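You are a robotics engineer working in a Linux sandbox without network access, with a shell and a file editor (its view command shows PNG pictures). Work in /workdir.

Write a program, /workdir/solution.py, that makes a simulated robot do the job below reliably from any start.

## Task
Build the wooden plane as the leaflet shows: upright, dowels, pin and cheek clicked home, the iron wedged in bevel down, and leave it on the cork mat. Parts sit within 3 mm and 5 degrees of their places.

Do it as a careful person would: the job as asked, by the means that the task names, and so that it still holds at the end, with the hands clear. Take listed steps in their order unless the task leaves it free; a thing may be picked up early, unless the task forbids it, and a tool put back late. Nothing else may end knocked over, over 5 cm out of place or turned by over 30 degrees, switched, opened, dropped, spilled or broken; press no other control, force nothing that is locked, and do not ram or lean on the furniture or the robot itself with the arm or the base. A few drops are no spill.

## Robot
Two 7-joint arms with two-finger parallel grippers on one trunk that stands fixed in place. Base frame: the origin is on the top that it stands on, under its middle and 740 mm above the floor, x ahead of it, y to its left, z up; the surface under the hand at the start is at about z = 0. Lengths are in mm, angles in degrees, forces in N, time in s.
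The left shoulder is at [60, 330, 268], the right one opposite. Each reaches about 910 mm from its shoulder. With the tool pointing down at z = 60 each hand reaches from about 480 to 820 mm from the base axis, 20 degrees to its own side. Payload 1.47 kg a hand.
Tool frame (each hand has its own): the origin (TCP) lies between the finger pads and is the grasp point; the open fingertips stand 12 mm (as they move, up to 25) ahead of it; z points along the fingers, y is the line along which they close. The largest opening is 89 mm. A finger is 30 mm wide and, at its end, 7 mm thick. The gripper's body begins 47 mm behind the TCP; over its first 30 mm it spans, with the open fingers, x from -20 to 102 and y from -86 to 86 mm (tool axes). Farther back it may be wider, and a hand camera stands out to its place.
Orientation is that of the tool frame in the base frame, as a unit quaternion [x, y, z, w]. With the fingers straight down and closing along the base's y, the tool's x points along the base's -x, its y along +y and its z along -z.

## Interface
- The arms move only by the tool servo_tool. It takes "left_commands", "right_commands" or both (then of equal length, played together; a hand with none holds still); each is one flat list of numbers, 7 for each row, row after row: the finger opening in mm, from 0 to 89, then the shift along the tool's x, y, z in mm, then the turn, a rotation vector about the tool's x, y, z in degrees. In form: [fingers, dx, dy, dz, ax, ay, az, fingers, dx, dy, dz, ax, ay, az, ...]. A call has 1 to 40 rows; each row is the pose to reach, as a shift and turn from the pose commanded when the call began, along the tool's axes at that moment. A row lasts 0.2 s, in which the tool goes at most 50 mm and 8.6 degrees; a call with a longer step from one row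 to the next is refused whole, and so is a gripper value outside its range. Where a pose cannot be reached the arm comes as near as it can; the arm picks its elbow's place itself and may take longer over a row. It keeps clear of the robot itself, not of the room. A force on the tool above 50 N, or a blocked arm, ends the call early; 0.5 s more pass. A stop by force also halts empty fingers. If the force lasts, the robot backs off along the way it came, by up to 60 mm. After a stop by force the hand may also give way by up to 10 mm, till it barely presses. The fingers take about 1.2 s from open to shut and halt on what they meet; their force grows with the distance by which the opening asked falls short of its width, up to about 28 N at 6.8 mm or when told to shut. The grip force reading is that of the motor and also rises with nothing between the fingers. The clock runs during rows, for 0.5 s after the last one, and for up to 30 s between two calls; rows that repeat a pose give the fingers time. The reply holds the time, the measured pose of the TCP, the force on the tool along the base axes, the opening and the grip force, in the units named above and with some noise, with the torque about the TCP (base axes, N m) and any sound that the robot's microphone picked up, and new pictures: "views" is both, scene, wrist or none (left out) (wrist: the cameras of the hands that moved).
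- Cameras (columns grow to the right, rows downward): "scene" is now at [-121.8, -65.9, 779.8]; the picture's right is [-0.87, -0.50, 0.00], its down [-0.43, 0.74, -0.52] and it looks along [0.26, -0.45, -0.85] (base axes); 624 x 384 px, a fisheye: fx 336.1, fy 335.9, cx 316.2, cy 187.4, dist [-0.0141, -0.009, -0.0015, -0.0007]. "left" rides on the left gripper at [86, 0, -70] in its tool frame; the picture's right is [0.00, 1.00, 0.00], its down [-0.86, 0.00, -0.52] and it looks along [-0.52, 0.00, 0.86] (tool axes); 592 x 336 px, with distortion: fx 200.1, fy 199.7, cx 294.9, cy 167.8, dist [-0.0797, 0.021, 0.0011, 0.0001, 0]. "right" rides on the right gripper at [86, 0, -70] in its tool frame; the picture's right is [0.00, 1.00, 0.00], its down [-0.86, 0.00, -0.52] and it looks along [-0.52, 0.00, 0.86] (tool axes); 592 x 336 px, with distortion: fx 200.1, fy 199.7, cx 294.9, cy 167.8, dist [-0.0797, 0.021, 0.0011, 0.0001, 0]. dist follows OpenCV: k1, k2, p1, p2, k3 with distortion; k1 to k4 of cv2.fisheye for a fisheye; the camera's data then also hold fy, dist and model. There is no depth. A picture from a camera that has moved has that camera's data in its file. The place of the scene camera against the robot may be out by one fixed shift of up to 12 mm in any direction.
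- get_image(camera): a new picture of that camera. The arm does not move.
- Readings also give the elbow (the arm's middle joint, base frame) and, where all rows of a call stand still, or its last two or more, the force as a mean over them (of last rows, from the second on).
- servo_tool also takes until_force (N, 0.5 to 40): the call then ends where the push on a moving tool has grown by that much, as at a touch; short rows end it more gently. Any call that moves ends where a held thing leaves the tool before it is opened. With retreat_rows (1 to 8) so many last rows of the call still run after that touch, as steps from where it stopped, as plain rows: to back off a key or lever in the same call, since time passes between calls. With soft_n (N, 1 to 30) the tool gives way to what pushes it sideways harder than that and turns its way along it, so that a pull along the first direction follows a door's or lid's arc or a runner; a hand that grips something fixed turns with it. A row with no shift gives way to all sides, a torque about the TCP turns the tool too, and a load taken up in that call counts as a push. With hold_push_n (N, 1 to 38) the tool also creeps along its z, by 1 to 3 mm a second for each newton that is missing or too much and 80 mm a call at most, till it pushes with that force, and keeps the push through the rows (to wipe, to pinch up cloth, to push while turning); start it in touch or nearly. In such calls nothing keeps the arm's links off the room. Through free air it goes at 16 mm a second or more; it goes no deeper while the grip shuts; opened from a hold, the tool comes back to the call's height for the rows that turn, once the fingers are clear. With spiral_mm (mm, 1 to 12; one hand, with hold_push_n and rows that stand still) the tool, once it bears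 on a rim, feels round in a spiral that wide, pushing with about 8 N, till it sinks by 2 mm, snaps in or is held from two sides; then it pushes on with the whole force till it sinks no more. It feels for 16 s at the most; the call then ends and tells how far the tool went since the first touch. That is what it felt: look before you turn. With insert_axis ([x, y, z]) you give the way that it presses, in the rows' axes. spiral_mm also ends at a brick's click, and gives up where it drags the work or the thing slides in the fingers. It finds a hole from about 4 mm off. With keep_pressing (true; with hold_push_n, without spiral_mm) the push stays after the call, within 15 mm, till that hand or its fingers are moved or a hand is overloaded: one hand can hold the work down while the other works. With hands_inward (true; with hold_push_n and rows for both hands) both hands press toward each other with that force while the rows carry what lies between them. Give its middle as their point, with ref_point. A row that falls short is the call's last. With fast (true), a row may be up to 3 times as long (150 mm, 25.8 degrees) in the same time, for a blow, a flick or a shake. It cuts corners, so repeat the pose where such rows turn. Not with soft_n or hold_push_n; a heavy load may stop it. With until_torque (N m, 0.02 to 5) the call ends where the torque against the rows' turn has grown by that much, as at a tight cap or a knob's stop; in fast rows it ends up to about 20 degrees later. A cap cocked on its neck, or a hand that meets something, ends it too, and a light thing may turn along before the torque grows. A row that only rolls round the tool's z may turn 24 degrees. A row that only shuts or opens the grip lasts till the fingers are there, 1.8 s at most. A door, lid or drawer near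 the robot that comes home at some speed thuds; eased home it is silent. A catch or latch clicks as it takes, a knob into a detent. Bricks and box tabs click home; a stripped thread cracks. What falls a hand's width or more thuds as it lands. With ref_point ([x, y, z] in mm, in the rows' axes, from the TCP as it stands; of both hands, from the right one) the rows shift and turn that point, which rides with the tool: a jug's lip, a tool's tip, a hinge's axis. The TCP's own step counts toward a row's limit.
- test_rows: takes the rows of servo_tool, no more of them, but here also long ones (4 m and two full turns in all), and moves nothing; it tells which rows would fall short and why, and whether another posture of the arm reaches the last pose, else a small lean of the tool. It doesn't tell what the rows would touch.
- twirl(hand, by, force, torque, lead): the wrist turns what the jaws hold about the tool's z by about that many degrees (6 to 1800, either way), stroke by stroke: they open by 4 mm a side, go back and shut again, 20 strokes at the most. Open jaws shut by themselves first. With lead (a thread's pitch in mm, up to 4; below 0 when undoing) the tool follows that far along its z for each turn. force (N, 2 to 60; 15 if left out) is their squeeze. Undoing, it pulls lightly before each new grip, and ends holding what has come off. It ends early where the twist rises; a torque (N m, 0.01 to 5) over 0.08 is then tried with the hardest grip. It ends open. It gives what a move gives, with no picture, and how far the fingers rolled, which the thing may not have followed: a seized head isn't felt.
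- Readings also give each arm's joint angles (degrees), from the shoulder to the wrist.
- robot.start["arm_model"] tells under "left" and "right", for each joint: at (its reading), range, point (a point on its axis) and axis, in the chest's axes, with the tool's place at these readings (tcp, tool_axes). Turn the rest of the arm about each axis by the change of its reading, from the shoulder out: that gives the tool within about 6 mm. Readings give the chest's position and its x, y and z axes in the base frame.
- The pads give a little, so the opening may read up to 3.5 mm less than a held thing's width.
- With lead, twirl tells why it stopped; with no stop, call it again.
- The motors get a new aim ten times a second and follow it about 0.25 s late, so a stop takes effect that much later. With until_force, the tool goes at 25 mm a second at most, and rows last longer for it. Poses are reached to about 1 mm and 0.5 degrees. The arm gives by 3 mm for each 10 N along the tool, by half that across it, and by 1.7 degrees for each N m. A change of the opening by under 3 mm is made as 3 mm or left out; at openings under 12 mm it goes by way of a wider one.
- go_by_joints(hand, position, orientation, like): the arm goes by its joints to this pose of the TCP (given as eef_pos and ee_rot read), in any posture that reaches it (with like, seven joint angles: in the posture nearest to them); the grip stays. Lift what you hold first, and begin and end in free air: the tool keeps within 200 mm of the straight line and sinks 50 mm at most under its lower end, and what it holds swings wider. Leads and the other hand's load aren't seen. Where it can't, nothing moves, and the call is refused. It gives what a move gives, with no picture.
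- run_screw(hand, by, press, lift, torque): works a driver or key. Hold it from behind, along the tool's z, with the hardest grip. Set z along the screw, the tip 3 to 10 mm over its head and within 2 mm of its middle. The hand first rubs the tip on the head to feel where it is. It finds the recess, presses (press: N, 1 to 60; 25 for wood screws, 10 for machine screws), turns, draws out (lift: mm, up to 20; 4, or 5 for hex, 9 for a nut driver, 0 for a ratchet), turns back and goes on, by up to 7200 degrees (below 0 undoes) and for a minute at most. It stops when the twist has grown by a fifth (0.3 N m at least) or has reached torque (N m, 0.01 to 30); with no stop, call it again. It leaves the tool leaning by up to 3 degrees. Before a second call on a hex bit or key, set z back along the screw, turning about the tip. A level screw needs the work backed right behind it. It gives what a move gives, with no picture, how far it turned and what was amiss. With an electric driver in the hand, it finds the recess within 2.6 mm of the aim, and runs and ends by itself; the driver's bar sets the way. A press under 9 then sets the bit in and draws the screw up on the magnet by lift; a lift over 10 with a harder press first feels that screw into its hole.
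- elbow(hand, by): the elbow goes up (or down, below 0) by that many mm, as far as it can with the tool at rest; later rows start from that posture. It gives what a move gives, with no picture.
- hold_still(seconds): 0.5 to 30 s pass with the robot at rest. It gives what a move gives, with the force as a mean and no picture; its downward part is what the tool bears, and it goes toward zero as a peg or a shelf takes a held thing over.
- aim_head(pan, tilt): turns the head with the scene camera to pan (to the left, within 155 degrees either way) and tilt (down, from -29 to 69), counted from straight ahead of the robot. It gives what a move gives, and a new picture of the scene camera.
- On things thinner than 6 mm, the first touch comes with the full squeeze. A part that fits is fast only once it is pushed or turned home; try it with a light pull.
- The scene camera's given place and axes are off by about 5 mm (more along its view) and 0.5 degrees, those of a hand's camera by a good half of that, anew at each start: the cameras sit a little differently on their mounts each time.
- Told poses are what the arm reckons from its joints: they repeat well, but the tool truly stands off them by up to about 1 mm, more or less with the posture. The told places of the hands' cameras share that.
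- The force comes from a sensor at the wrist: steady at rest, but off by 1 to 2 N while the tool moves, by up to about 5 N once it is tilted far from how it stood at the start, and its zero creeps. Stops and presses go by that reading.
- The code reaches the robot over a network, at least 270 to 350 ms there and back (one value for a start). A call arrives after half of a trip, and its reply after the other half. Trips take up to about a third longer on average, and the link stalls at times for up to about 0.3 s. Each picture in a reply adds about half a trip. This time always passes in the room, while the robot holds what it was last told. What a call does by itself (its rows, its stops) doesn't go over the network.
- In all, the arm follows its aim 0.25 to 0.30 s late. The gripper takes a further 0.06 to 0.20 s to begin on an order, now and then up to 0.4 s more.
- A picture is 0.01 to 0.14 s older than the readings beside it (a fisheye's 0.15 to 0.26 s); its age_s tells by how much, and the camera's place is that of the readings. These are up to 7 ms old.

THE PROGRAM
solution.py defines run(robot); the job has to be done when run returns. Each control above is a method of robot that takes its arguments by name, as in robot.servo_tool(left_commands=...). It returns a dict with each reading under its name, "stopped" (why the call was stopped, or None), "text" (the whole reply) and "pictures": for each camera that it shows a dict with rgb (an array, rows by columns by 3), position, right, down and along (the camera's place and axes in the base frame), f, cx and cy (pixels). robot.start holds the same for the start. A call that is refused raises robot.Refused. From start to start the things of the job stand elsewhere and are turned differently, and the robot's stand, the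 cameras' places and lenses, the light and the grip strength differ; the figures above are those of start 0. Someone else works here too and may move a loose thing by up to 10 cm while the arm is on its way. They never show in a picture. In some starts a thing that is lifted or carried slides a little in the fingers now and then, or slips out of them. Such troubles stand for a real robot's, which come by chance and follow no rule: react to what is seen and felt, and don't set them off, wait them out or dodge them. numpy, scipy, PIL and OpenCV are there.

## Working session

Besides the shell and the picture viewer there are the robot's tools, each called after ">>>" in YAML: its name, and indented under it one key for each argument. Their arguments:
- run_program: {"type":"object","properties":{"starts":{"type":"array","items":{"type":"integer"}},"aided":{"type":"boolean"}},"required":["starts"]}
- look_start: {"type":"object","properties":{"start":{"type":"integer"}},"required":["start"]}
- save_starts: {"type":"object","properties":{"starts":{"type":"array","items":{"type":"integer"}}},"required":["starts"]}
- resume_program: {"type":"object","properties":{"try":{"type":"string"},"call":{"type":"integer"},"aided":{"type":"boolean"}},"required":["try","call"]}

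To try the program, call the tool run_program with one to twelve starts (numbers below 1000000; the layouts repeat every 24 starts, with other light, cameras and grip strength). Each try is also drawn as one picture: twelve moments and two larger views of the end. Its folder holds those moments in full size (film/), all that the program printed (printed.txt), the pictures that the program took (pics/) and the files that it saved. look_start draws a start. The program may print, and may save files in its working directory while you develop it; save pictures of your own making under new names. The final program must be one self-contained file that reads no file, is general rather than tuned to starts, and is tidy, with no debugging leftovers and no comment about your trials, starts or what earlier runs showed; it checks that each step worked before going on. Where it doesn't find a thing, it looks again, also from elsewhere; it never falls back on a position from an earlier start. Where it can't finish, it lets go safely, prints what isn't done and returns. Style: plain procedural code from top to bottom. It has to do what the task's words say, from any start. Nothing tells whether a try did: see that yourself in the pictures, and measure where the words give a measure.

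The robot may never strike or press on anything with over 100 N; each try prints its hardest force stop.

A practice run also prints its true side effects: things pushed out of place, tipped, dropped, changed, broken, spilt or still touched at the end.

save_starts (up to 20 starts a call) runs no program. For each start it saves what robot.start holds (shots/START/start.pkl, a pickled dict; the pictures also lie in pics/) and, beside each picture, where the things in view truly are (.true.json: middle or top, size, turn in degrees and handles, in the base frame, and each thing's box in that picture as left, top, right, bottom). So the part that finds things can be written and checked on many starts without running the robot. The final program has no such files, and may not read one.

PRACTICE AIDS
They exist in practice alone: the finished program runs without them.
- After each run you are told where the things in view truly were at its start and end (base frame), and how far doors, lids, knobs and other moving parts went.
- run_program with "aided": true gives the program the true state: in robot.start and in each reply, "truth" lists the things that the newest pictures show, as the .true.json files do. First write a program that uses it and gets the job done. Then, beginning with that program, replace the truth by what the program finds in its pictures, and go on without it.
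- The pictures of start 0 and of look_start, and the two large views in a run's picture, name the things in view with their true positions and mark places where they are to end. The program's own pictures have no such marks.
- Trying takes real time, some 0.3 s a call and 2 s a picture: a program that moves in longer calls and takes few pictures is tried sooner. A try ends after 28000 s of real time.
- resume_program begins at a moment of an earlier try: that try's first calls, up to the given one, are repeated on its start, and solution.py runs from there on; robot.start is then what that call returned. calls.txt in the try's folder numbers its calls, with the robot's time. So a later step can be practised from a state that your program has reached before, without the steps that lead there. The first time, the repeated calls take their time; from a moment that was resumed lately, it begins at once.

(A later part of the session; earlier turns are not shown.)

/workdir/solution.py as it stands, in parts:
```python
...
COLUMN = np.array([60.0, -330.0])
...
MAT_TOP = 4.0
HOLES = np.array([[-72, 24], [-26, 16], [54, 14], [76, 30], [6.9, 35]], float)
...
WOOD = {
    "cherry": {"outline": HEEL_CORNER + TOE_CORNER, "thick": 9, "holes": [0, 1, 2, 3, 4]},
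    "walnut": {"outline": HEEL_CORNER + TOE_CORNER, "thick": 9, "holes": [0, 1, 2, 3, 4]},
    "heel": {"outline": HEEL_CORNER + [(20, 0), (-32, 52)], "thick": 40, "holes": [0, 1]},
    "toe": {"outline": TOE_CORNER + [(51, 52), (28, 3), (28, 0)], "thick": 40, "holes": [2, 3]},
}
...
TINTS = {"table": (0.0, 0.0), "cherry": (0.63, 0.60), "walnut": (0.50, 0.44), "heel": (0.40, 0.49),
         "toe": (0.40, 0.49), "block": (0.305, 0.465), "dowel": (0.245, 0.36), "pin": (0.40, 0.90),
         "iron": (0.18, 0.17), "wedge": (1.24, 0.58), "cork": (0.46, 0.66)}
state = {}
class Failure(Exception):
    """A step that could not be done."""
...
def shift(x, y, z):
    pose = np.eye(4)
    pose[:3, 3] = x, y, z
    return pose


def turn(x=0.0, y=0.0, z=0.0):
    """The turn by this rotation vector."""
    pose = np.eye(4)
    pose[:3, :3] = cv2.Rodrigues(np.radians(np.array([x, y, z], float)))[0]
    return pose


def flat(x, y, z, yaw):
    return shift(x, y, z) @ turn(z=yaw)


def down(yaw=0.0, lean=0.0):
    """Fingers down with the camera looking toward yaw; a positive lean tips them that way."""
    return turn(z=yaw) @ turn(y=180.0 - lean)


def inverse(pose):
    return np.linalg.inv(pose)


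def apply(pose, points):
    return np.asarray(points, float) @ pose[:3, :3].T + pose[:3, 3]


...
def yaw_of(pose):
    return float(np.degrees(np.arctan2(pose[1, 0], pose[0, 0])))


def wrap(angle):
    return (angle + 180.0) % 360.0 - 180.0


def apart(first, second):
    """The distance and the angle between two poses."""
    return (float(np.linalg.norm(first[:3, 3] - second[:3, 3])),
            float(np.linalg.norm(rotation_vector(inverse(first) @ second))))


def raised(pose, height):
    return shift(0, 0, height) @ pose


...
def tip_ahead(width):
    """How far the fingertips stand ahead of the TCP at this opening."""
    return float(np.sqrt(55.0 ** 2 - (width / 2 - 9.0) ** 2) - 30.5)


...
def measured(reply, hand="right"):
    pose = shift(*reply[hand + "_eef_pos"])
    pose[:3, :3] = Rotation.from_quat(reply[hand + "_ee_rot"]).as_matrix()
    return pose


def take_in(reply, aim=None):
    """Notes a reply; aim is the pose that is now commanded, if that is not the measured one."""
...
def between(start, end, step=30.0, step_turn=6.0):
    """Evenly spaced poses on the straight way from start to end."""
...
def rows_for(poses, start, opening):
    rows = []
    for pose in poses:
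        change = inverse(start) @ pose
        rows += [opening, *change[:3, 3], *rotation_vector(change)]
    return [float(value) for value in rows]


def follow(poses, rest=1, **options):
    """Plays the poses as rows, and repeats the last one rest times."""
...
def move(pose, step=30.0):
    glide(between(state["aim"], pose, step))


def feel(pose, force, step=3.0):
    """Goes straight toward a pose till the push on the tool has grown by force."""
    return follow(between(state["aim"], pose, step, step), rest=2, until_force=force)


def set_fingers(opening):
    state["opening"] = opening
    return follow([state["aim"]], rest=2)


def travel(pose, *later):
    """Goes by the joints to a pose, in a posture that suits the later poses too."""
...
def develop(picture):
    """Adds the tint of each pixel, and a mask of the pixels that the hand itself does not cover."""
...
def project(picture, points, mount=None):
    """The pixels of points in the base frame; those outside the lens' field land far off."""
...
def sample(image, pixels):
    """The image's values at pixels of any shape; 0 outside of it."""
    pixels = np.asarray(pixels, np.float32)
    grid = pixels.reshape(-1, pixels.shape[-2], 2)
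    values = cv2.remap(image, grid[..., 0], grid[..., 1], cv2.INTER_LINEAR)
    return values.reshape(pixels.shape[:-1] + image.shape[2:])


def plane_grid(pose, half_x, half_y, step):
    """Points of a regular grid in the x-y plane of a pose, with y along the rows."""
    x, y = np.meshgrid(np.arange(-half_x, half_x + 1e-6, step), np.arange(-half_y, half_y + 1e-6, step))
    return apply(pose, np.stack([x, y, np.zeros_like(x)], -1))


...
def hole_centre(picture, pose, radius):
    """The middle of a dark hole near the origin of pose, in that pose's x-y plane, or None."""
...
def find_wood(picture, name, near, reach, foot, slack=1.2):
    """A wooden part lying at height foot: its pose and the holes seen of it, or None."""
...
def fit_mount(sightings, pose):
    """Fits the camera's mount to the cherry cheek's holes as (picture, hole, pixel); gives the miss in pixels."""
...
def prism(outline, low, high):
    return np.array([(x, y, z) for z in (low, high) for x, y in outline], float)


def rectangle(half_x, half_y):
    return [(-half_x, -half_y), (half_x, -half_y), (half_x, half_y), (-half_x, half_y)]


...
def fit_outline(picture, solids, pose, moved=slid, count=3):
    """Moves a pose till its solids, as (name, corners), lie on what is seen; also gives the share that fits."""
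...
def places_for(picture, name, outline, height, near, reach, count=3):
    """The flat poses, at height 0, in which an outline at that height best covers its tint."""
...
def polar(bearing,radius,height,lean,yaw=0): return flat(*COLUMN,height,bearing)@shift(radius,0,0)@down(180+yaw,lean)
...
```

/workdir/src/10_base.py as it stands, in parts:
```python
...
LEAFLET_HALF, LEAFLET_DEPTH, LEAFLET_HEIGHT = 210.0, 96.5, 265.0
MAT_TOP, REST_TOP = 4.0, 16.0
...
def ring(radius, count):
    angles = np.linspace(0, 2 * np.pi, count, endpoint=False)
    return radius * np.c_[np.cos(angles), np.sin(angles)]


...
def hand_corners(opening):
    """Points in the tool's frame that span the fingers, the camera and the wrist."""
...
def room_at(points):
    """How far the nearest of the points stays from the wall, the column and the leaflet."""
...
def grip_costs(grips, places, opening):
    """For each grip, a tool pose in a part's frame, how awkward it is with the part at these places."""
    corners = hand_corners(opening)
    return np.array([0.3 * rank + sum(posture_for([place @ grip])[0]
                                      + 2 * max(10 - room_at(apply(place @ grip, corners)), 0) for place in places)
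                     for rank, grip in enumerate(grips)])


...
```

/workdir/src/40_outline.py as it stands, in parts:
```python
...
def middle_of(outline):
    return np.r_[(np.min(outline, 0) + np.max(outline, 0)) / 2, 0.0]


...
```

```bash
cd /workdir; cat > src/50_find.py <<'E'


# ---------------------------------------------------------------- finding things

STAND = shift(0, 29, 0) @ turn(x=90)
BED = shift(20, 0, 0) @ turn(y=45)
BLADES = {
    "iron": np.array([(x, y, z) for y in (-19, 19) for x, z in ((-62, 0), (-62, 4), (62, 4), (55, 0))], float),
    "wedge": np.array([(x, y, z) for y in (-19, 19) for x, z in ((-45, 0), (-45, 19), (45, 2), (45, 0))], float),
}


def wood_solid(name, foot=0.0):
    return name, prism(WOOD[name]["outline"], foot, foot + WOOD[name]["thick"])


def shape_of(name):
    """A thing's solids, and the outline that it shows from above with that outline's height."""
    if name in WOOD:
        return [wood_solid(name)], WOOD[name]["outline"], WOOD[name]["thick"]
    if name == "block":
        return [(name, prism(rectangle(82, 22), 0, 24))], rectangle(82, 22), 24
    if name in BLADES:
        return [(name, BLADES[name])], rectangle(BLADES[name][:, 0].max(), 19), BLADES[name][:, 2].mean() * 2
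    if name == "upright":
        return [(tint, apply(STAND, corners)) for tint, corners in state["built"]], rectangle(95, 29), 40
    top = max(corners[:, 2].max() for tint, corners in state["built"] if tint in WOOD)
    return state["built"], WOOD["cherry"]["outline"], (9 + top) / 2


def foot_of(name, pose):
    """The height that a thing lies at in this place."""
    if name in BLADES:
        return REST_TOP
    middle = apply(inverse(state["at"]["mat"]) @ pose, middle_of(shape_of(name)[1]))
    return MAT_TOP if np.abs(middle[:2]).max() < 125 else 0.0


def laid(name, pose):
    return raised(pose, foot_of(name, pose) - pose[2, 3])


def stamp_darkness(picture, pose):
    """How dark the marks are near the iron's end at -x, where the butt bears the maker's name."""
    patch = sample(picture["rgb"][..., 1].copy(), project(picture, plane_grid(pose @ shift(-51, 0, 4), 8, 13, 0.5)))
    lines = patch.mean(0)
    return float(1 - lines.min() / np.median(lines))


def spot(picture, name, guess):
    """The exact pose of a thing that lies near a guess, or None."""
    solids, outline, top = shape_of(name)
    near = apply(guess, middle_of(outline))
    if name in WOOD:
        found = find_wood(picture, name, near, 130, guess[2, 3])
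        return found and found[0]
    starts = [guess] + [laid(name, pose) for _, pose in places_for(picture, name, outline, guess[2, 3] + top, near, 120)]
    pose, fitting = max((fit_outline(picture, solids, start) for start in starts), key=lambda fit: fit[1])
    log("   spot", name, pose[:3, 3], "%.2f share %.2f" % (yaw_of(pose), fitting))
    if fitting < (0.6 if name in BLADES else 0.35):
        return None
    other_way = pose @ turn(z=180)
    if name == "block" and apart(pose, guess)[1] > 90:
        return other_way
    if name == "iron" and stamp_darkness(picture, other_way) > stamp_darkness(picture, pose):
        return fit_outline(picture, solids, other_way)[0]
    if name == "body" and not state["blocks on"]:
        holes = [pose @ shift(*hole, 9) for hole in HOLES]
        misses = [seen - hole[:3, 3] for hole in holes if (seen := hole_centre(picture, hole, 4.5)) is not None]
        log("   hole misses", np.array(misses)[:, :2].ravel() if misses else None)
        return shift(*np.median(misses, 0)) @ pose if misses else pose
    return pose


def survey(bearings):
    """Takes pictures of the table from points round the arm's column."""
    state["survey"] = []
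    for bearing in bearings:
        travel(polar(bearing, 250 if abs(bearing) > 30 else 210, 240, 0, -10))
        state["survey"].append(look())


def guesses_for(name):
    """The likeliest places of a thing in the survey's pictures."""
    _, outline, top = shape_of(name)
    places, guesses = [], []
    for picture in state["survey"]:
        places += places_for(picture, name, outline, top + (REST_TOP if name in BLADES else 2), picture["tool"][:2, 3], 220)
    for _, pose in sorted(places, key=lambda place: -place[0]):
        middle = apply(pose, [middle_of(outline)])
        is_new = all(np.linalg.norm(middle - apply(other, middle_of(outline))) > 40 for other in guesses)
        if is_new and room_at(middle) > 15 and np.linalg.norm(middle[0, :2] - COLUMN) < 480:
            guesses.append(laid(name, pose))
    return guesses[:3]


def hover_over(pose, grips, target, height):
    """Brings the hand over the easiest grip that the arm reaches, and gives that grip, or None."""
    places = [pose] if target is None else [pose, target]
    costs = grip_costs(grips, places, 68) if len(grips) > 1 else [0.0]
    log("   costs", np.array(costs))
    for rank in np.argsort(costs)[:3]:
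        hover = raised(pose @ grips[rank], height)
        if room_at(apply(hover, hand_corners(state["opening"]))) > 3 and travel(hover, pose @ grips[rank]):
            return grips[rank]
    return None


def locate(name, grips, target=None, height=100.0):
    """Finds a thing and hovers over it; gives its pose and a grip that also suits the target."""
    guesses = [state["at"][name]] if name in state["at"] else guesses_for(name)
    for bearings in ((80, 45, 0, -45, -85), (-100, -65, -25, 25, 65), None):
        for guess in guesses:
            for _ in range(4):
                grip = hover_over(guess, grips, target, height)
                pose = None if grip is None else spot(look(), name, guess)
                if pose is None:
                    break
                log("   found", name, pose[:3, 3], "%.2f" % yaw_of(pose), truth_of(name, pose))
                distance, angle = apart(pose, guess)
                guess = state["at"][name] = laid(name, pose)
                if distance < 12 and angle < 8 and abs(guess[2, 3] - pose[2, 3]) < 0.1:
                    return pose, grip
        if bearings:
            survey(bearings)
            guesses = guesses_for(name)
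    raise Failure(f"the {name} was not found within reach")


def find_surroundings():
    """Finds the leaflet's foot and the mat."""
    board = [(x, y + back, z) for x in (-LEAFLET_HALF, LEAFLET_HALF) for back in (0, 2)
             for y, z in ((0, 0), (LEAFLET_DEPTH, LEAFLET_HEIGHT))]
    for bearing in (0, 20, -20):
        travel(polar(bearing, 205, 270, 0, -15))
        picture = look()
        feet = places_for(picture, "leaflet", rectangle(LEAFLET_HALF, 5), 0, COLUMN + [320, 0], 180, 1)
        mats = places_for(picture, "cork", rectangle(125, 125), MAT_TOP, COLUMN + [105, 0], 120, 1)
        if feet and mats:
            foot, mat = feet[0][1], mats[0][1]
            foot = foot @ turn(z=0 if foot[0, 1] > 0 else 180) @ shift(0, -5, 0)
            state["at"]["leaflet"] = fit_outline(picture, [("leaflet", np.array(board))], foot)[0]
            mat = mat @ turn(z=-90 * round(yaw_of(mat) / 90))
            state["at"]["mat"] = fit_outline(picture, [("cork", prism(rectangle(128, 123), 0, MAT_TOP))], mat)[0]
            return
    raise Failure("the leaflet and the mat were not found")


def calibrate():
    """Finds how the camera sits on its mount, from views of the cherry cheek's holes from five sides."""
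    for _ in range(3):
        sightings, views, cheek = [], 0, None
        for x, y, z, yaw, lean in ((205, 0, 230, 180, 0), (200, -20, 110, -90, 0), (200, 70, 200, -90, 25),
                                   (200, -70, 200, 90, 25), (200, 20, 110, 90, 0)):
            travel(shift(COLUMN[0] + x, COLUMN[1] + y, z) @ down(yaw, lean))
            picture = look()
            found = find_wood(picture, "cherry", state["at"]["mat"][:2, 3], 220, MAT_TOP, 2.5)
            if found:
                cheek, views = found[0], views + 1
                sightings += [(picture, hole, project(picture, point)) for hole, point in found[1]]
        if views >= 3:
            miss = fit_mount(sightings, cheek)
            log("   mount", views, miss, state["mount"])
            if miss < 0.45:
                state["at"]["cherry"] = cheek
                return
            state["mount"] = np.zeros(6)
    raise Failure("the cherry cheek was not seen well enough to check the camera on it")
E
cat > src/60_steps.py <<'E'


# ---------------------------------------------------------------- handling parts

TRIES = 4


def pinch(x, y, height, yaw, lean, width):
    """The grip whose fingertips stand at x, y of a part's frame, with their lower corners at height."""
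    tips = shift(x, y, height + 15 * abs(np.sin(np.radians(lean))))
    return tips @ down(yaw, lean) @ shift(0, 0, -tip_ahead(width))


def edge_grips(places, height):
    """Grips across a wooden part's sole and top, each given as (x, yaw, lean)."""
    return [pinch(x, 26, height, yaw, lean, 52) for x, yaw, lean in places]


def grasp(pose, grip, width, corners):
    """Comes down on a part and shuts the fingers; gives the grip as it came out, or None if it missed."""
    state["opening"] = width + 16
    move(raised(pose @ grip, 55))
    if not feel(pose @ grip, 8):
        set_fingers(max(width - 12, 0))
        if abs(state["width"] - width) < 2.5:
            x, _, z = (inverse(pose @ grip) @ state["tool"])[:3, 3]
            grip = grip @ shift(x, 0, z)
            state.update(load=apply(inverse(grip), corners), source=state["aim"], held=width)
            look()
            return grip
    release(width + 16, raised(pose @ grip, 100))
    return None


def release(opening, hover):
    """Takes the push off the tool, opens the fingers and draws back to a hover."""
    state["opening"], state["load"] = state["opening"], np.zeros((0, 3))
    follow([state["tool"]], rest=2)
    set_fingers(opening)
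    move(shift(*(hover[:3, 3] - state["aim"][:3, 3]) * 0.4) @ state["aim"], 8)
    move(hover)


def holding():
    return abs(state["width"] - state["held"]) < 3


def put_back():
    """Lays the held part down where it was taken."""
    hover = raised(state["source"], 80)
    if holding():
        move(raised(state["aim"], 30))
        travel(hover)
        feel(raised(state["source"], -2), 5)
    release(state["held"] + 16, hover if holding() else raised(state["aim"], 30))


def feed(seat, back, mouth, offsets):
    """Feeds the held part toward its seat, from back, till it is past the mouth; gives the seat that took it."""
    for offset in offsets:
        place = shift(*offset) @ seat
        move(shift(*back * (mouth + 4)) @ place, 4)
        feel(shift(*back * (mouth - 4.5)) @ place, 5, 1)
        depth = mouth - (state["tool"][:3, 3] - place[:3, 3]) @ back
        log("   feed", np.array(offset), "depth %.1f" % depth)
        if not holding():
            break
        if depth > 2.5:
            return place
    return None


UP = np.array([0.0, 0.0, 1.0])
PECKS = [(x, y, 0.0) for x, y in [(0, 0), *ring(1.7, 6), *ring(3.4, 11)]]


# ---------------------------------------------------------------- the leaflet's steps

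def bring(name, grips, width, target):
    """Carries a thing low over the mat to the target, where the arm can work on it."""
    for _ in range(TRIES):
        state["opening"] = 89
        pose, grip = locate(name, grips, target, 70 if name == "upright" else 100)
        distance, angle = apart(pose, target)
        if distance < 5 and angle < 3:
            return
        grip = grasp(pose, grip, width, np.zeros((0, 3)))
        if grip is not None:
            move(raised(pose @ grip, 8), 4)
            move(raised(target @ grip, 6), 10)
            feel(raised(target @ grip, -2), 5, 1)
            release(width + 16, raised(target @ grip, 80))
            state["at"][name] = target
    raise Failure(f"the {name} could not be set in its place on the mat")


def lay_cherry():
    """Lays the cherry cheek where the arm can work on all of it."""
    site = state["at"]["mat"] @ flat(68, 0, MAT_TOP, -90)
    places = [(side * 50, yaw, lean) for lean in (-15, -25, -35, -45) for side, yaw in ((1, 0), (-1, 180))]
    bring("cherry", edge_grips(places, 1.5), 52, site)
    state["at"]["body"] = state["at"].pop("cherry")
    state["built"] = [wood_solid("cherry")]


def fit_rod(name, hole, slot, lean):
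    """Takes a dowel or the pin from its slot in the block and clicks it into a hole of the cherry cheek."""
    width = 10 if name == "pin" else 8
    corners = prism(ring(width / 2, 16), 0, 55)
    in_block, in_cheek = shift(slot, 0, 8), shift(*HOLES[hole], 3)
    hold = shift(0, 0, 55) @ down(0, lean)
    for _ in range(TRIES):
        state["opening"] = 89
        body, _ = locate("body", [in_cheek @ hold], height=75)
        block, grip = locate("block", [in_block @ turn(z=yaw) @ hold for yaw in (0, 180)], height=75)
        source = block @ grip @ inverse(hold)
        grip = grasp(source, hold, width, corners)
        if grip is None:
            continue
        move(raised(source @ grip, 72), 10)
        seat = body @ in_cheek @ grip
        travel(raised(seat, 75), seat)
        look(); watch()
        seat = feed(seat, UP, 6, PECKS) if holding() else None
        if seat is None:
            put_back()
            continue
        state["heard"] = ""
        for force in (24, 32):
            if "snap" not in state["heard"]:
                feel(raised(seat, -force * 0.42), force - max(state["force"][2], 0), 1)
        release(width + 16, raised(seat, 75))
        if "snap" not in state["heard"]:
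            break
        state["built"].append((name, apply(in_cheek, corners)))
        return
    raise Failure(f"the {name} did not click home")


def fit_wood(name, places):
    """Slides a block or the walnut cheek down over the rods; the cheek is pressed till it clicks."""
    part = WOOD[name]
    grips = edge_grips(places, 1.5 if name == "walnut" else 20)
    mouth = 58 - part["seat"]
    for _ in range(TRIES):
        state["opening"] = 89
        _, grip = locate(name, grips, raised(state["at"]["body"], part["seat"]))
        body, _ = locate("body", [raised(grip, part["seat"])])
        source, grip = locate(name, grips, raised(body, part["seat"]))
        grip = grasp(source, grip, 52, wood_solid(name)[1])
        if grip is None:
            continue
        move(raised(source @ grip, 80), 15)
        seat = raised(body, part["seat"]) @ grip
        travel(raised(seat, mouth + 18), seat)
        look(); watch()
        seat = feed(seat, UP, mouth, PECKS) if holding() else None
        if seat is None:
            put_back()
            continue
        state["heard"] = ""
        if name == "walnut":
            feel(raised(seat, -12), 30, 1)
        else:
            feel(raised(seat, -4), 8)
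        home = "snap" in state["heard"] if name == "walnut" else state["tool"][2, 3] - seat[2, 3] < 2
        log("   seat %.1f" % (state["tool"][2, 3] - seat[2, 3]))
        release(68, raised(seat, 100))
        if not home:
            break
        state["built"].append(wood_solid(name, part["seat"]))
        state["blocks on"] = True
        return
    raise Failure(f"the {name} did not go home on the dowels")


def stand_up():
    """Rolls the body over the edge of its sole with the shut fingertips, and sets it square on the mat."""
    def pushing(angle, gap=0.0):
        _, y, z = apply(turn(x=angle), [0, 52 + gap, 49])
        return pinch(3, y + 8, z - 8, 180, -25, 0)

    for _ in range(TRIES):
        state["opening"] = 89
        body, _ = locate("body", [raised(pushing(0, -34), 5)], height=80)
        set_fingers(0)
        move(raised(body @ pushing(0, 5), 35))
        if not feel(body @ pushing(0, 5), 6):
            follow([body @ pushing(angle) for angle in np.linspace(0, 52, 18)], until_force=10)
        state["opening"] = 0
        move(raised(state["aim"], 60))
        set_fingers(89)
        upright = spot(look(), "upright", body @ shift(0, -35, 0))
        if upright is not None:
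            break
    else:
        raise Failure("the body did not roll onto its sole")
    state["at"]["upright"] = upright
    grips = [shift(x, 0, 42) @ down(yaw, lean) for lean in (-35, -45) for x, yaw in ((-20, 180), (15, 0))]
    bring("upright", grips, 58, state["at"]["mat"] @ flat(92, 0, MAT_TOP, -90))


def fit_blade(name):
    """Slides the iron down the bed to the sole, or drives the wedge in between the iron and the pin."""
    if name == "iron":
        in_body, mouth = BED @ shift(-66, 0, 0), 63.5
        grips = [pinch(-45, 0, -3.5, 180, -15, 38), pinch(-53, 0, -3, 0, 0, 38), pinch(-53, 0, -5, 0, -15, 38)]
    else:
        in_body, mouth = BED @ shift(-54.5, 0, 4), 57.5
        grips = [pinch(-30, 0, 1, yaw, lean, 38) for yaw, lean in ((180, -15), (0, 0), (0, -15), (0, 10))]
    for _ in range(TRIES):
        state["opening"] = 89
        body, _ = locate("upright", [shift(-20, 0, 42) @ down(180, -35)], height=90)
        source, grip = locate(name, grips, body @ in_body, 80)
        grip = grasp(source, grip, 38, BLADES[name])
        if grip is None:
            continue
        move(raised(source @ grip, 10), 4)
        move(raised(source @ grip, 105), 15)
        bed = body @ in_body
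        back, across = -bed[:3, 0], bed[:3, 1]
        seat = bed @ shift(0, 0, 1.8) @ grip
        travel(raised(shift(*back * (mouth + 8)) @ seat, 45), seat)
        move(shift(*back * (mouth + 8)) @ seat, 10)
        look(); watch()
        place = feed(seat, back, mouth - 3, [across * side for side in (0, 1.2, -1.2, 2.4, -2.4)]) if holding() else None
        if place is None:
            put_back()
            continue
        bed = shift(*(place[:3, 3] - seat[:3, 3])) @ bed
        feel(bed @ shift(-10, 0, 1.2) @ grip, 8, 2)
        if name == "iron":
            feel(bed @ shift(6, 0, -0.5) @ grip, 5, 1)
        else:
            feel(bed @ shift(14, 0, -2.5) @ grip, 24, 1)
        log("   depth", (inverse(bed) @ state["tool"] @ inverse(grip))[:3, 3])
        release(54, raised(state["tool"] @ shift(0, 0, -30), 40))
        look(); watch()
        state["clear height"] = 102.0
        return
    raise Failure(f"the {name} did not go into the throat")


def begin(robot):
    """Notes the start and brings both hands up and clear of the leaflet."""
    state.update({"robot": robot, "model": robot.start["arm_model"]["right"], "opening": 89.0, "heard": "",
                  "chest": np.array(robot.start["chest position"], float), "mount": np.zeros(6), "at": {},
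                  "tints": dict(TINTS), "load": np.zeros((0, 3)), "clear height": 72.0, "blocks on": False})
    take_in(robot.start)
    left = measured(robot.start, "left")
    over = shift(left[0, 3] - 40, left[1, 3], 380) @ down()
    poses = between(left, over, 40) + between(over, shift(330, 220, 420) @ down(), 40)
    take_in(robot.servo_tool(left_commands=rows_for(poses, left, 89.0)))
    x, y, z = state["tool"][:3, 3]
    move(shift(min(x, 370), y, max(z, 360 if x > 300 else 300)) @ down())


def look_around():
    find_surroundings()
    calibrate()
    survey((80, 45, -45, -85))


STEPS = [
    ("look around", look_around),
    ("lay out the cherry cheek", lay_cherry),
    ("click in the first dowel", lambda: fit_rod("dowel", 3, 68, -15)),
    ("click in the second dowel", lambda: fit_rod("dowel", 2, 34, -15)),
    ("click in the third dowel", lambda: fit_rod("dowel", 1, -34, 15)),
    ("click in the fourth dowel", lambda: fit_rod("dowel", 0, -68, 15)),
    ("click in the pin", lambda: fit_rod("pin", 4, 0, 15)),
    ("fit the heel block", lambda: fit_wood("heel", [(-50, yaw, lean) for yaw in (0, 180) for lean in (10, -10, 25, -25)])),
    ("fit the toe block", lambda: fit_wood("toe", [(62, yaw, lean) for yaw in (0, 180) for lean in (10, -10, 25, -25)])),
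    ("click on the walnut cheek", lambda: fit_wood("walnut", [(-10, 180, -15), (-30, 180, -15), (-30, 180, -5), (0, 180, 0), (15, 180, 15), (30, 180, 10), (10, 180, 25)])),
    ("stand the body upright", stand_up),
    ("put in the iron", lambda: fit_blade("iron")),
    ("drive in the wedge", lambda: fit_blade("wedge")),
]
E
cat > dev/hook.py <<'E'


# ---- development only
import pickle as _pk, os as _os, builtins as _bi
np.set_printoptions(precision=2,suppress=True,linewidth=200)
def log(*a):
    with open('log.txt','a') as f: _bi.print(*a,file=f)
_look=look
def look():
    import sys
    p=_look()
    state['n']=state.get('n',0)+1
    q={k:v for k,v in p.items() if k not in('tint','clear')}; q['blue']=state['blue']; q['rgb']=p['rgb'].astype(np.uint8); q['mount']=state['mount'].copy(); q['truth']=state.get('truth')
    f=sys._getframe(1); q['tag']=f.f_code.co_name+'<'+f.f_back.f_code.co_name
    q['known']={k:v for k,v in state.get('at',{}).items()}; q['load']=state['load']; q['step']=state.get('step'); q['built']=list(state.get('built',[])); q['tints']=dict(state['tints'])
    _pk.dump(q,open('p%03d.pkl'%state['n'],'wb'))
    p['n']=state['n']
    log('   look',state['n'],q['tag'])
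    return p
class _Spy:
    def __init__(s,r,k=0): s._r=r; s.start=r.start; s.Refused=r.Refused; s.k=k
    def __getattr__(s,name):
        fn=getattr(s._r,name)
        def call(**kw):
            import sys
            f=sys._getframe(1); names=[]
            while f and len(names)<5 and f.f_code.co_name!='run':
                if f.f_code.co_name not in('follow','glide','<genexpr>','<listcomp>'): names.append(f.f_code.co_name)
                f=f.f_back
            s.k+=1
            try: r=fn(**kw)
            except Exception as e:
                log(s.k,name,'REFUSED',e); raise
            if r.get('truth'): state['truth']=r['truth']
            if 'right_eef_pos' in r:
                extra={k:v for k,v in r.items() if not k.startswith(('left','right','chest','head','stopped')) and k not in('text','time','stopped','truth','pictures')}
                st=(r['stopped'] or '').replace('(right hand)','')
                st='TOUCH' if 'as much as was asked' in st else st[:200]
                log(s.k,'<'.join(names[:3]),{k:round(float(v)) if isinstance(v,float) else v for k,v in kw.items() if k not in('right_commands','left_commands','position','orientation','like','hand')} or '','t%.0f'%r['time'],r['right_eef_pos'],'F',r['right_wrist_force'],'w',r['right_width'],'q',' '.join('%d'%v for v in r['right_joint angles']),st,extra or '')
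            elif name=='test_rows' and 'fall short' in r['text']: log(s.k,'test',r['text'][:300].replace('\n',' '))
            return r
        return call
_begin=begin
def begin(robot):
    _begin(_Spy(robot))
def dump(tag):
    d={k:v for k,v in state.items() if k not in('robot','reply','truth')}; d['k']=state['robot'].k
    d['survey']=[{**p,'rgb':p['rgb'].astype(np.uint8),'tint':None,'clear':None} for p in d.get('survey',[])]
    _pk.dump(d,open('state_%s.pkl'%tag,'wb')); log('== dump',tag,'after call',state['robot'].k)
def restore(robot,blob):
    import base64,zlib
    state.update(_pk.loads(zlib.decompress(base64.b64decode(blob)))); state['robot']=_Spy(robot,state['k'])
    state['survey']=[develop({**p,'rgb':p['rgb'].astype(np.float32)}) for p in state['survey']]
    aim=state['aim']; take_in(robot.start); state['aim']=aim
_NAMES={'cherry':'cherry plane cheek','body':'cherry plane cheek','upright':'cherry plane cheek','heel':'heel block','toe':'toe block','walnut':'walnut plane cheek','block':'dowel block','iron':'thick plane iron','wedge':'plane wedge'}
def truth_of(name,pose):
    for t in state.get('truth') or []:
        if t['name']==_NAMES[name]:
            m=np.array([0,24.5,0]) if name=='upright' else middle_of(shape_of(name)[1])
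            return 'ERR %s %.1f'%((apply(pose,m)-t['centre'])[:2],wrap(yaw_of(pose)-t['yaw']))
    return ''
def watch():
    out=[]
    for t in state.get('truth') or []:
        if 'centre' in t and t['name'] in list(_NAMES.values())+['plane dowel','brass cross pin'] and np.linalg.norm(np.array(t['centre'])-state['tool'][:3,3])<75:
            out.append('%s %s rel %s yaw %d tilt %d z %s'%(t['name'],t['centre'],np.array(t['centre'])-state['tool'][:3,3],t['yaw'],t['tilt'],t['foot_top_z']))
    log('   WATCH',' | '.join(out))
def run(robot):
    import traceback
    first=0
    if 'BLOB' in globals(): restore(robot,BLOB); first=state['step']+1
    else: begin(robot)
    try:
        for k in range(first,min(len(STEPS),globals().get('LAST',99)+1)):
            state['step']=k; log('==== STEP',k,STEPS[k][0])
            STEPS[k][1](); dump('%02d'%k)
        log('==== DONE'); travel(polar(0,210,200,0,-10)); look()
    except Exception:
        log('==== FAILED',traceback.format_exc()); look()
E
cat > dev/build.sh <<'E'
#!/bin/bash
# build.sh [state.pkl] [extra.py]
cd /workdir
cat src/[0-8]*.py dev/hook.py > solution.py
if [ -n "$1" ] && [ "$1" != "-" ]; then python -c "import zlib,base64;print('BLOB='+repr(base64.b64encode(zlib.compress(open('$1','rb').read())).decode()))" >> solution.py; fi
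if [ -n "$2" ]; then cat $2 >> solution.py; fi
python -c "import ast;ast.parse(open('/workdir/solution.py').read())"
E
cat >> dev/off.py <<'E'
def log(*a): print(*a)
state.update(at={},tints=dict(TINTS),load=np.zeros((0,3)),opening=89,**{'clear height':72,'blocks on':False})
E
dev/build.sh; python --version
```

```text
Python 3.13.15
```

>>> run_program:
  starts: [2]
  aided: true

```text
start 2: the program ran to its end; ended at 556 s after 260 calls; force stops 0; side effects: none; picture: runs/024_start2/film.png
truly, at the start (base frame, mm): cork mat top [165.0, -330.0, 4.0], turned -90.0 degrees; cherry plane cheek middle [210.0, -329.0, 9.0], turned -94.0 degrees; heel block middle [191.0, -115.0, 20.0], turned -82.0 degrees; toe block middle [53.0, -147.0, 20.0], turned -92.0 degrees; thick plane iron middle [255.0, -586.0, 18.0], turned -90.0 degrees; plane wedge middle [185.0, -586.0, 21.0], turned -90.0 degrees; plane dowel middle [288.0, -26.0, 36.0], turned -97.0 degrees; plane dowel middle [284.0, -59.0, 36.0], turned -97.0 degrees; plane dowel middle [275.0, -127.0, 36.0], turned -97.0 degrees; plane dowel middle [270.0, -160.0, 36.0], turned -97.0 degrees; brass cross pin middle [279.0, -93.0, 36.0], turned -97.0 degrees; walnut plane cheek middle [73.0, -600.0, 5.0], turned -80.0 degrees; ribbed rest middle [220.0, -586.0, 8.0], turned -90.0 degrees; dowel block middle [279.0, -93.0, 12.0], turned -97.0 degrees; wooden plane leaflet middle [508.0, -321.0, 133.0], turned -94.0 degrees; raised panel middle [225.0, 108.0, 9.0], turned -90.0 degrees
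truly, at the end (base frame, mm): cork mat top [165.0, -330.0, 4.0], turned -90.0 degrees; cherry plane cheek middle [224.0, -331.0, 30.0], turned -92.0 degrees; heel block middle [200.0, -293.0, 30.0], turned -92.0 degrees; toe block middle [197.0, -392.0, 30.0], turned -92.0 degrees; thick plane iron middle [255.0, -586.0, 18.0], turned -90.0 degrees; plane wedge middle [185.0, -586.0, 21.0], turned -90.0 degrees; brass cross pin middle [197.0, -337.0, 39.0], turned -92.0 degrees; walnut plane cheek middle [174.0, -330.0, 30.0], turned -92.0 degrees; dowel block middle [278.0, -93.0, 12.0], turned -97.0 degrees; wooden plane leaflet middle [508.0, -321.0, 133.0], turned -94.0 degrees; ribbed rest middle [220.0, -586.0, 8.0], turned -90.0 degrees; panelled door leaflet middle [479.0, 420.0, 133.0], turned -90.0 degrees; raised panel middle [225.0, 200.0, 9.0], turned -90.0 degrees; turned door knob middle [65.0, 86.0, 32.0], turned -90.0 degrees; raised panel middle [225.0, 108.0, 9.0], turned -90.0 degrees
```

```bash
cd /workdir && ls runs | tail -5 && wc -l src/* dev/* && grep -nE '====|found|spot|feed|costs|FAILED|test' runs/024_start2/log.txt | cut -c1-260 | tail -80
```

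```text
023_start21
023_start23
023_start4
023_start9
024_start2
  345 src/10_base.py
   95 src/20_cam.py
   93 src/30_holes.py
   99 src/40_outline.py
  168 src/50_find.py
  278 src/60_steps.py
    7 dev/build.sh
   34 dev/cam.py
   79 dev/hook.py
   17 dev/kin.py
   67 dev/lib0.py
   16 dev/mont.py
   39 dev/off.py
    6 dev/pm.py
 1343 total
134:==== STEP 5 click in the fourth dowel
135:   costs [0.]
138:   spot body [ 235.81 -333.13    4.  ] -90.04 share 0.76
140:   found body [ 235.56 -333.67    4.  ] -90.04 ERR [-1.44 -0.69] -0.0
141:   costs [0.06 0.67]
144:   spot block [277.89 -93.91   0.  ] -97.67 share 0.97
145:   found block [277.89 -93.91   0.  ] -97.67 ERR [-1.11 -0.91] 0.3
154:117 move<feed<fit_rod  t262 [258.7, -262.0, 72.4] F [-0.5, -0.4, 0.2] w 8.1 q 47 -32 -20 172 -31 51 -36  
155:118 feel<feed<fit_rod {'until_force': 5} t265 [259.3, -261.3, 63.6] F [-0.4, -0.4, 0.3] w 8.1 q 47 -29 -21 172 -32 48 -36  
156:   feed [0. 0. 0.] depth 4.4
163:==== STEP 6 click in the pin
164:   costs [0.]
167:   spot body [ 235.83 -331.57    4.  ] -90.01 share 0.86
169:   found body [ 235.61 -331.63    4.  ] -90.01 ERR [-1.39 -0.64] -0.0
170:   costs [0.07 0.65]
173:   spot block [277.7  -93.96   0.  ] -97.51 share 0.90
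174:   found block [277.7  -93.96   0.  ] -97.51 ERR [-0.3  -0.96] -0.5
183:138 move<feed<fit_rod  t306 [269.9, -339.1, 72.4] F [-0.1, -0.4, -0.3] w 10.1 q 36 -41 -32 175 -45 54 -47  
184:139 feel<feed<fit_rod {'until_force': 5} t309 [270.2, -338.9, 63.7] F [-0.1, -0.4, -0.3] w 10.1 q 35 -38 -33 175 -47 51 -46  
185:   feed [0. 0. 0.] depth 4.4
192:==== STEP 7 fit the heel block
193:   costs [ 2.76  8.16  0.75 10.74  8.87  5.37 10.93  7.63]
196:   found heel [ 168.78 -156.5     0.  ] -82.72 ERR [-1.19 -1.01] -0.7
197:   costs [0.]
200:   spot body [ 234.92 -332.      4.  ] -89.81 share 0.73
202:   found body [ 234.92 -332.      4.  ] -89.81 ERR [-1.08  0.08] 0.2
203:   costs [ 2.93  8.12  0.76 10.54  8.82  4.99 10.69  7.2 ]
206:   found heel [ 169.24 -156.92    0.  ] -82.56 ERR [-0.83 -1.37] -0.6
215:162 move<feed<fit_wood  t352 [260.4, -274.1, 110.7] F [-0.2, -0.2, -0.9] w 52.1 q 49 -33 -14 166 -30 65 -34  
216:163 feel<feed<fit_wood {'until_force': 5} t356 [259.9, -273.9, 102.3] F [0.3, -0.4, -0.8] w 52.1 q 48 -32 -14 167 -30 63 -33  
217:   feed [0. 0. 0.] depth 4.7
225:==== STEP 8 fit the toe block
226:   costs [  5.81  70.57   4.08 123.14  71.41   9.82 123.04   9.55]
229:   found toe [ 27.73 -85.8    0.  ] -91.67 ERR [-1.07 -1.03] 0.3
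230:   costs [  7.47  93.88   4.08 165.9   94.78   9.82    inf   9.2 ]
233:   found toe [ 27.54 -86.23   0.  ] -91.62 ERR [-1.21 -1.44] 0.4
234:   costs [0.]
237:   spot body [ 234.62 -332.27    4.  ] -89.63 share 0.75
238:   found body [ 234.62 -332.27    4.  ] -89.63 ERR [-0.38 -1.1 ] -0.6
239:   costs [  7.61  95.09   4.12    inf  95.99   9.89 167.24   9.24]
242:   found toe [ 27.42 -86.18   0.  ] -91.50 ERR [-1.2  -1.34] 0.5
249:   costs [  7.59  94.83   4.12 167.7   95.73   9.89 168.28   9.24]
252:   found toe [ 78.96 -76.89   0.  ] -89.52 ERR [-0.53 -1.18] 0.5
253:   costs [ 4.96 56.03  4.13   inf 56.79  8.54   inf  9.24]
256:   found toe [ 78.91 -76.62   0.  ] -89.83 ERR [-0.91 -1.04] 0.2
257:   costs [0.]
260:   spot body [ 234.39 -332.13    4.  ] -89.56 share 0.72
261:   found body [ 234.39 -332.13    4.  ] -89.56 ERR [-0.61 -0.93] -0.6
262:   costs [ 5.02 56.14  4.15   inf 56.91  8.6  97.48  9.27]
265:   found toe [ 79.17 -76.71   0.  ] -89.81 ERR [-0.63 -1.12] 0.2
274:207 move<feed<fit_wood  t440 [260.9, -385.3, 113.5] F [-0.6, -0.2, -0.7] w 52.1 q 29 -50 -22 174 -45 68 -52  
275:208 feel<feed<fit_wood {'until_force': 5} t443 [260.7, -386.0, 105.7] F [0.0, -0.4, -0.7] w 52.1 q 28 -48 -23 175 -46 66 -51  
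276:   feed [0. 0. 0.] depth 2.7
284:==== STEP 9 click on the walnut cheek
285:   costs [  6.15   9.75   8.55   7.45  65.39  79.65 131.64]
288:   found walnut [  46.59 -604.43    0.  ] -79.74 ERR [-0.82  0.2 ] 0.3
289:   costs [0.]
292:   spot body [ 234.05 -332.86    4.  ] -89.94 share 0.64
293:   found body [ 234.05 -332.86    4.  ] -89.94 ERR [-0.95 -0.83] 0.1
294:   costs [  6.46  10.06   8.65   7.53  62.66  76.9  128.55]
297:   found walnut [  46.58 -604.23    0.  ] -79.72 ERR [-0.84  0.41] 0.3
306:231 move<feed<fit_wood  t499 [260.1, -317.9, 93.1] F [-0.3, -0.4, -0.5] w 52.1 q 5 -44 16 176 -4 51 109  
307:232 feel<feed<fit_wood {'until_force': 5} t502 [260.7, -317.6, 89.0] F [0.1, 1.3, 0.2] w 52.1 q 5 -43 16 177 -4 50 109 TOUCH 
308:   feed [0. 0. 0.] depth 1.0
309:233 move<feed<fit_wood  t503 [261.5, -317.9, 93.8] F [-0.5, -0.3, -0.5] w 52.1 q 4 -44 16 176 -4 51 109  
310:234 feel<feed<fit_wood {'until_force': 5} t506 [262.0, -317.8, 90.0] F [-1.0, -0.5, 0.7] w 52.1 q 4 -43 16 176 -4 50 109 TOUCH 
311:   feed [1.7 0.  0. ] depth 0.0
312:235 move<feed<fit_wood  t507 [261.1, -317.1, 94.0] F [-0.3, -0.4, -0.5] w 52.1 q 5 -44 16 176 -4 51 109  
313:236 feel<feed<fit_wood {'until_force': 5} t510 [260.8, -317.1, 85.8] F [-0.5, -0.4, -0.6] w 52.1 q 4 -43 17 177 -4 49 110  
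314:   feed [0.85 1.47 0.  ] depth 4.2
322:==== STEP 10 stand the body upright
323:   costs [0.]
326:   spot body [ 236.43 -332.15    4.  ] -90.59 share 0.81
327:   found body [ 236.43 -332.15    4.  ] -90.59 ERR [-0.57 -0.42] -0.6
335:   spot upright [ 198.26 -331.02    4.  ] -91.78 share 0.69
336:   costs [5.02 6.21 7.09 7.11]
338:253 test right hand would fall short: row 1 (row 1: the arm would meet the robot's body; short by 50.0 mm and 0.0 degrees; no clear posture reaches the last pose from here; it does with the tool turned by [-10.0, 9.0, -6.0] degrees about the base axes)
341:256 test right hand would fall short: row 1 (row 1: the arm would meet the robot's body; short by 50.0 mm and 0.0 degrees; no clear posture reaches the last pose from here; it does with the tool turned by [-10.0, 9.0, -6.0] degrees about the base axes)
343:258 go_by_joints REFUSED it found no way there; nothing moved
345:==== FAILED Traceback (most recent call last):
```

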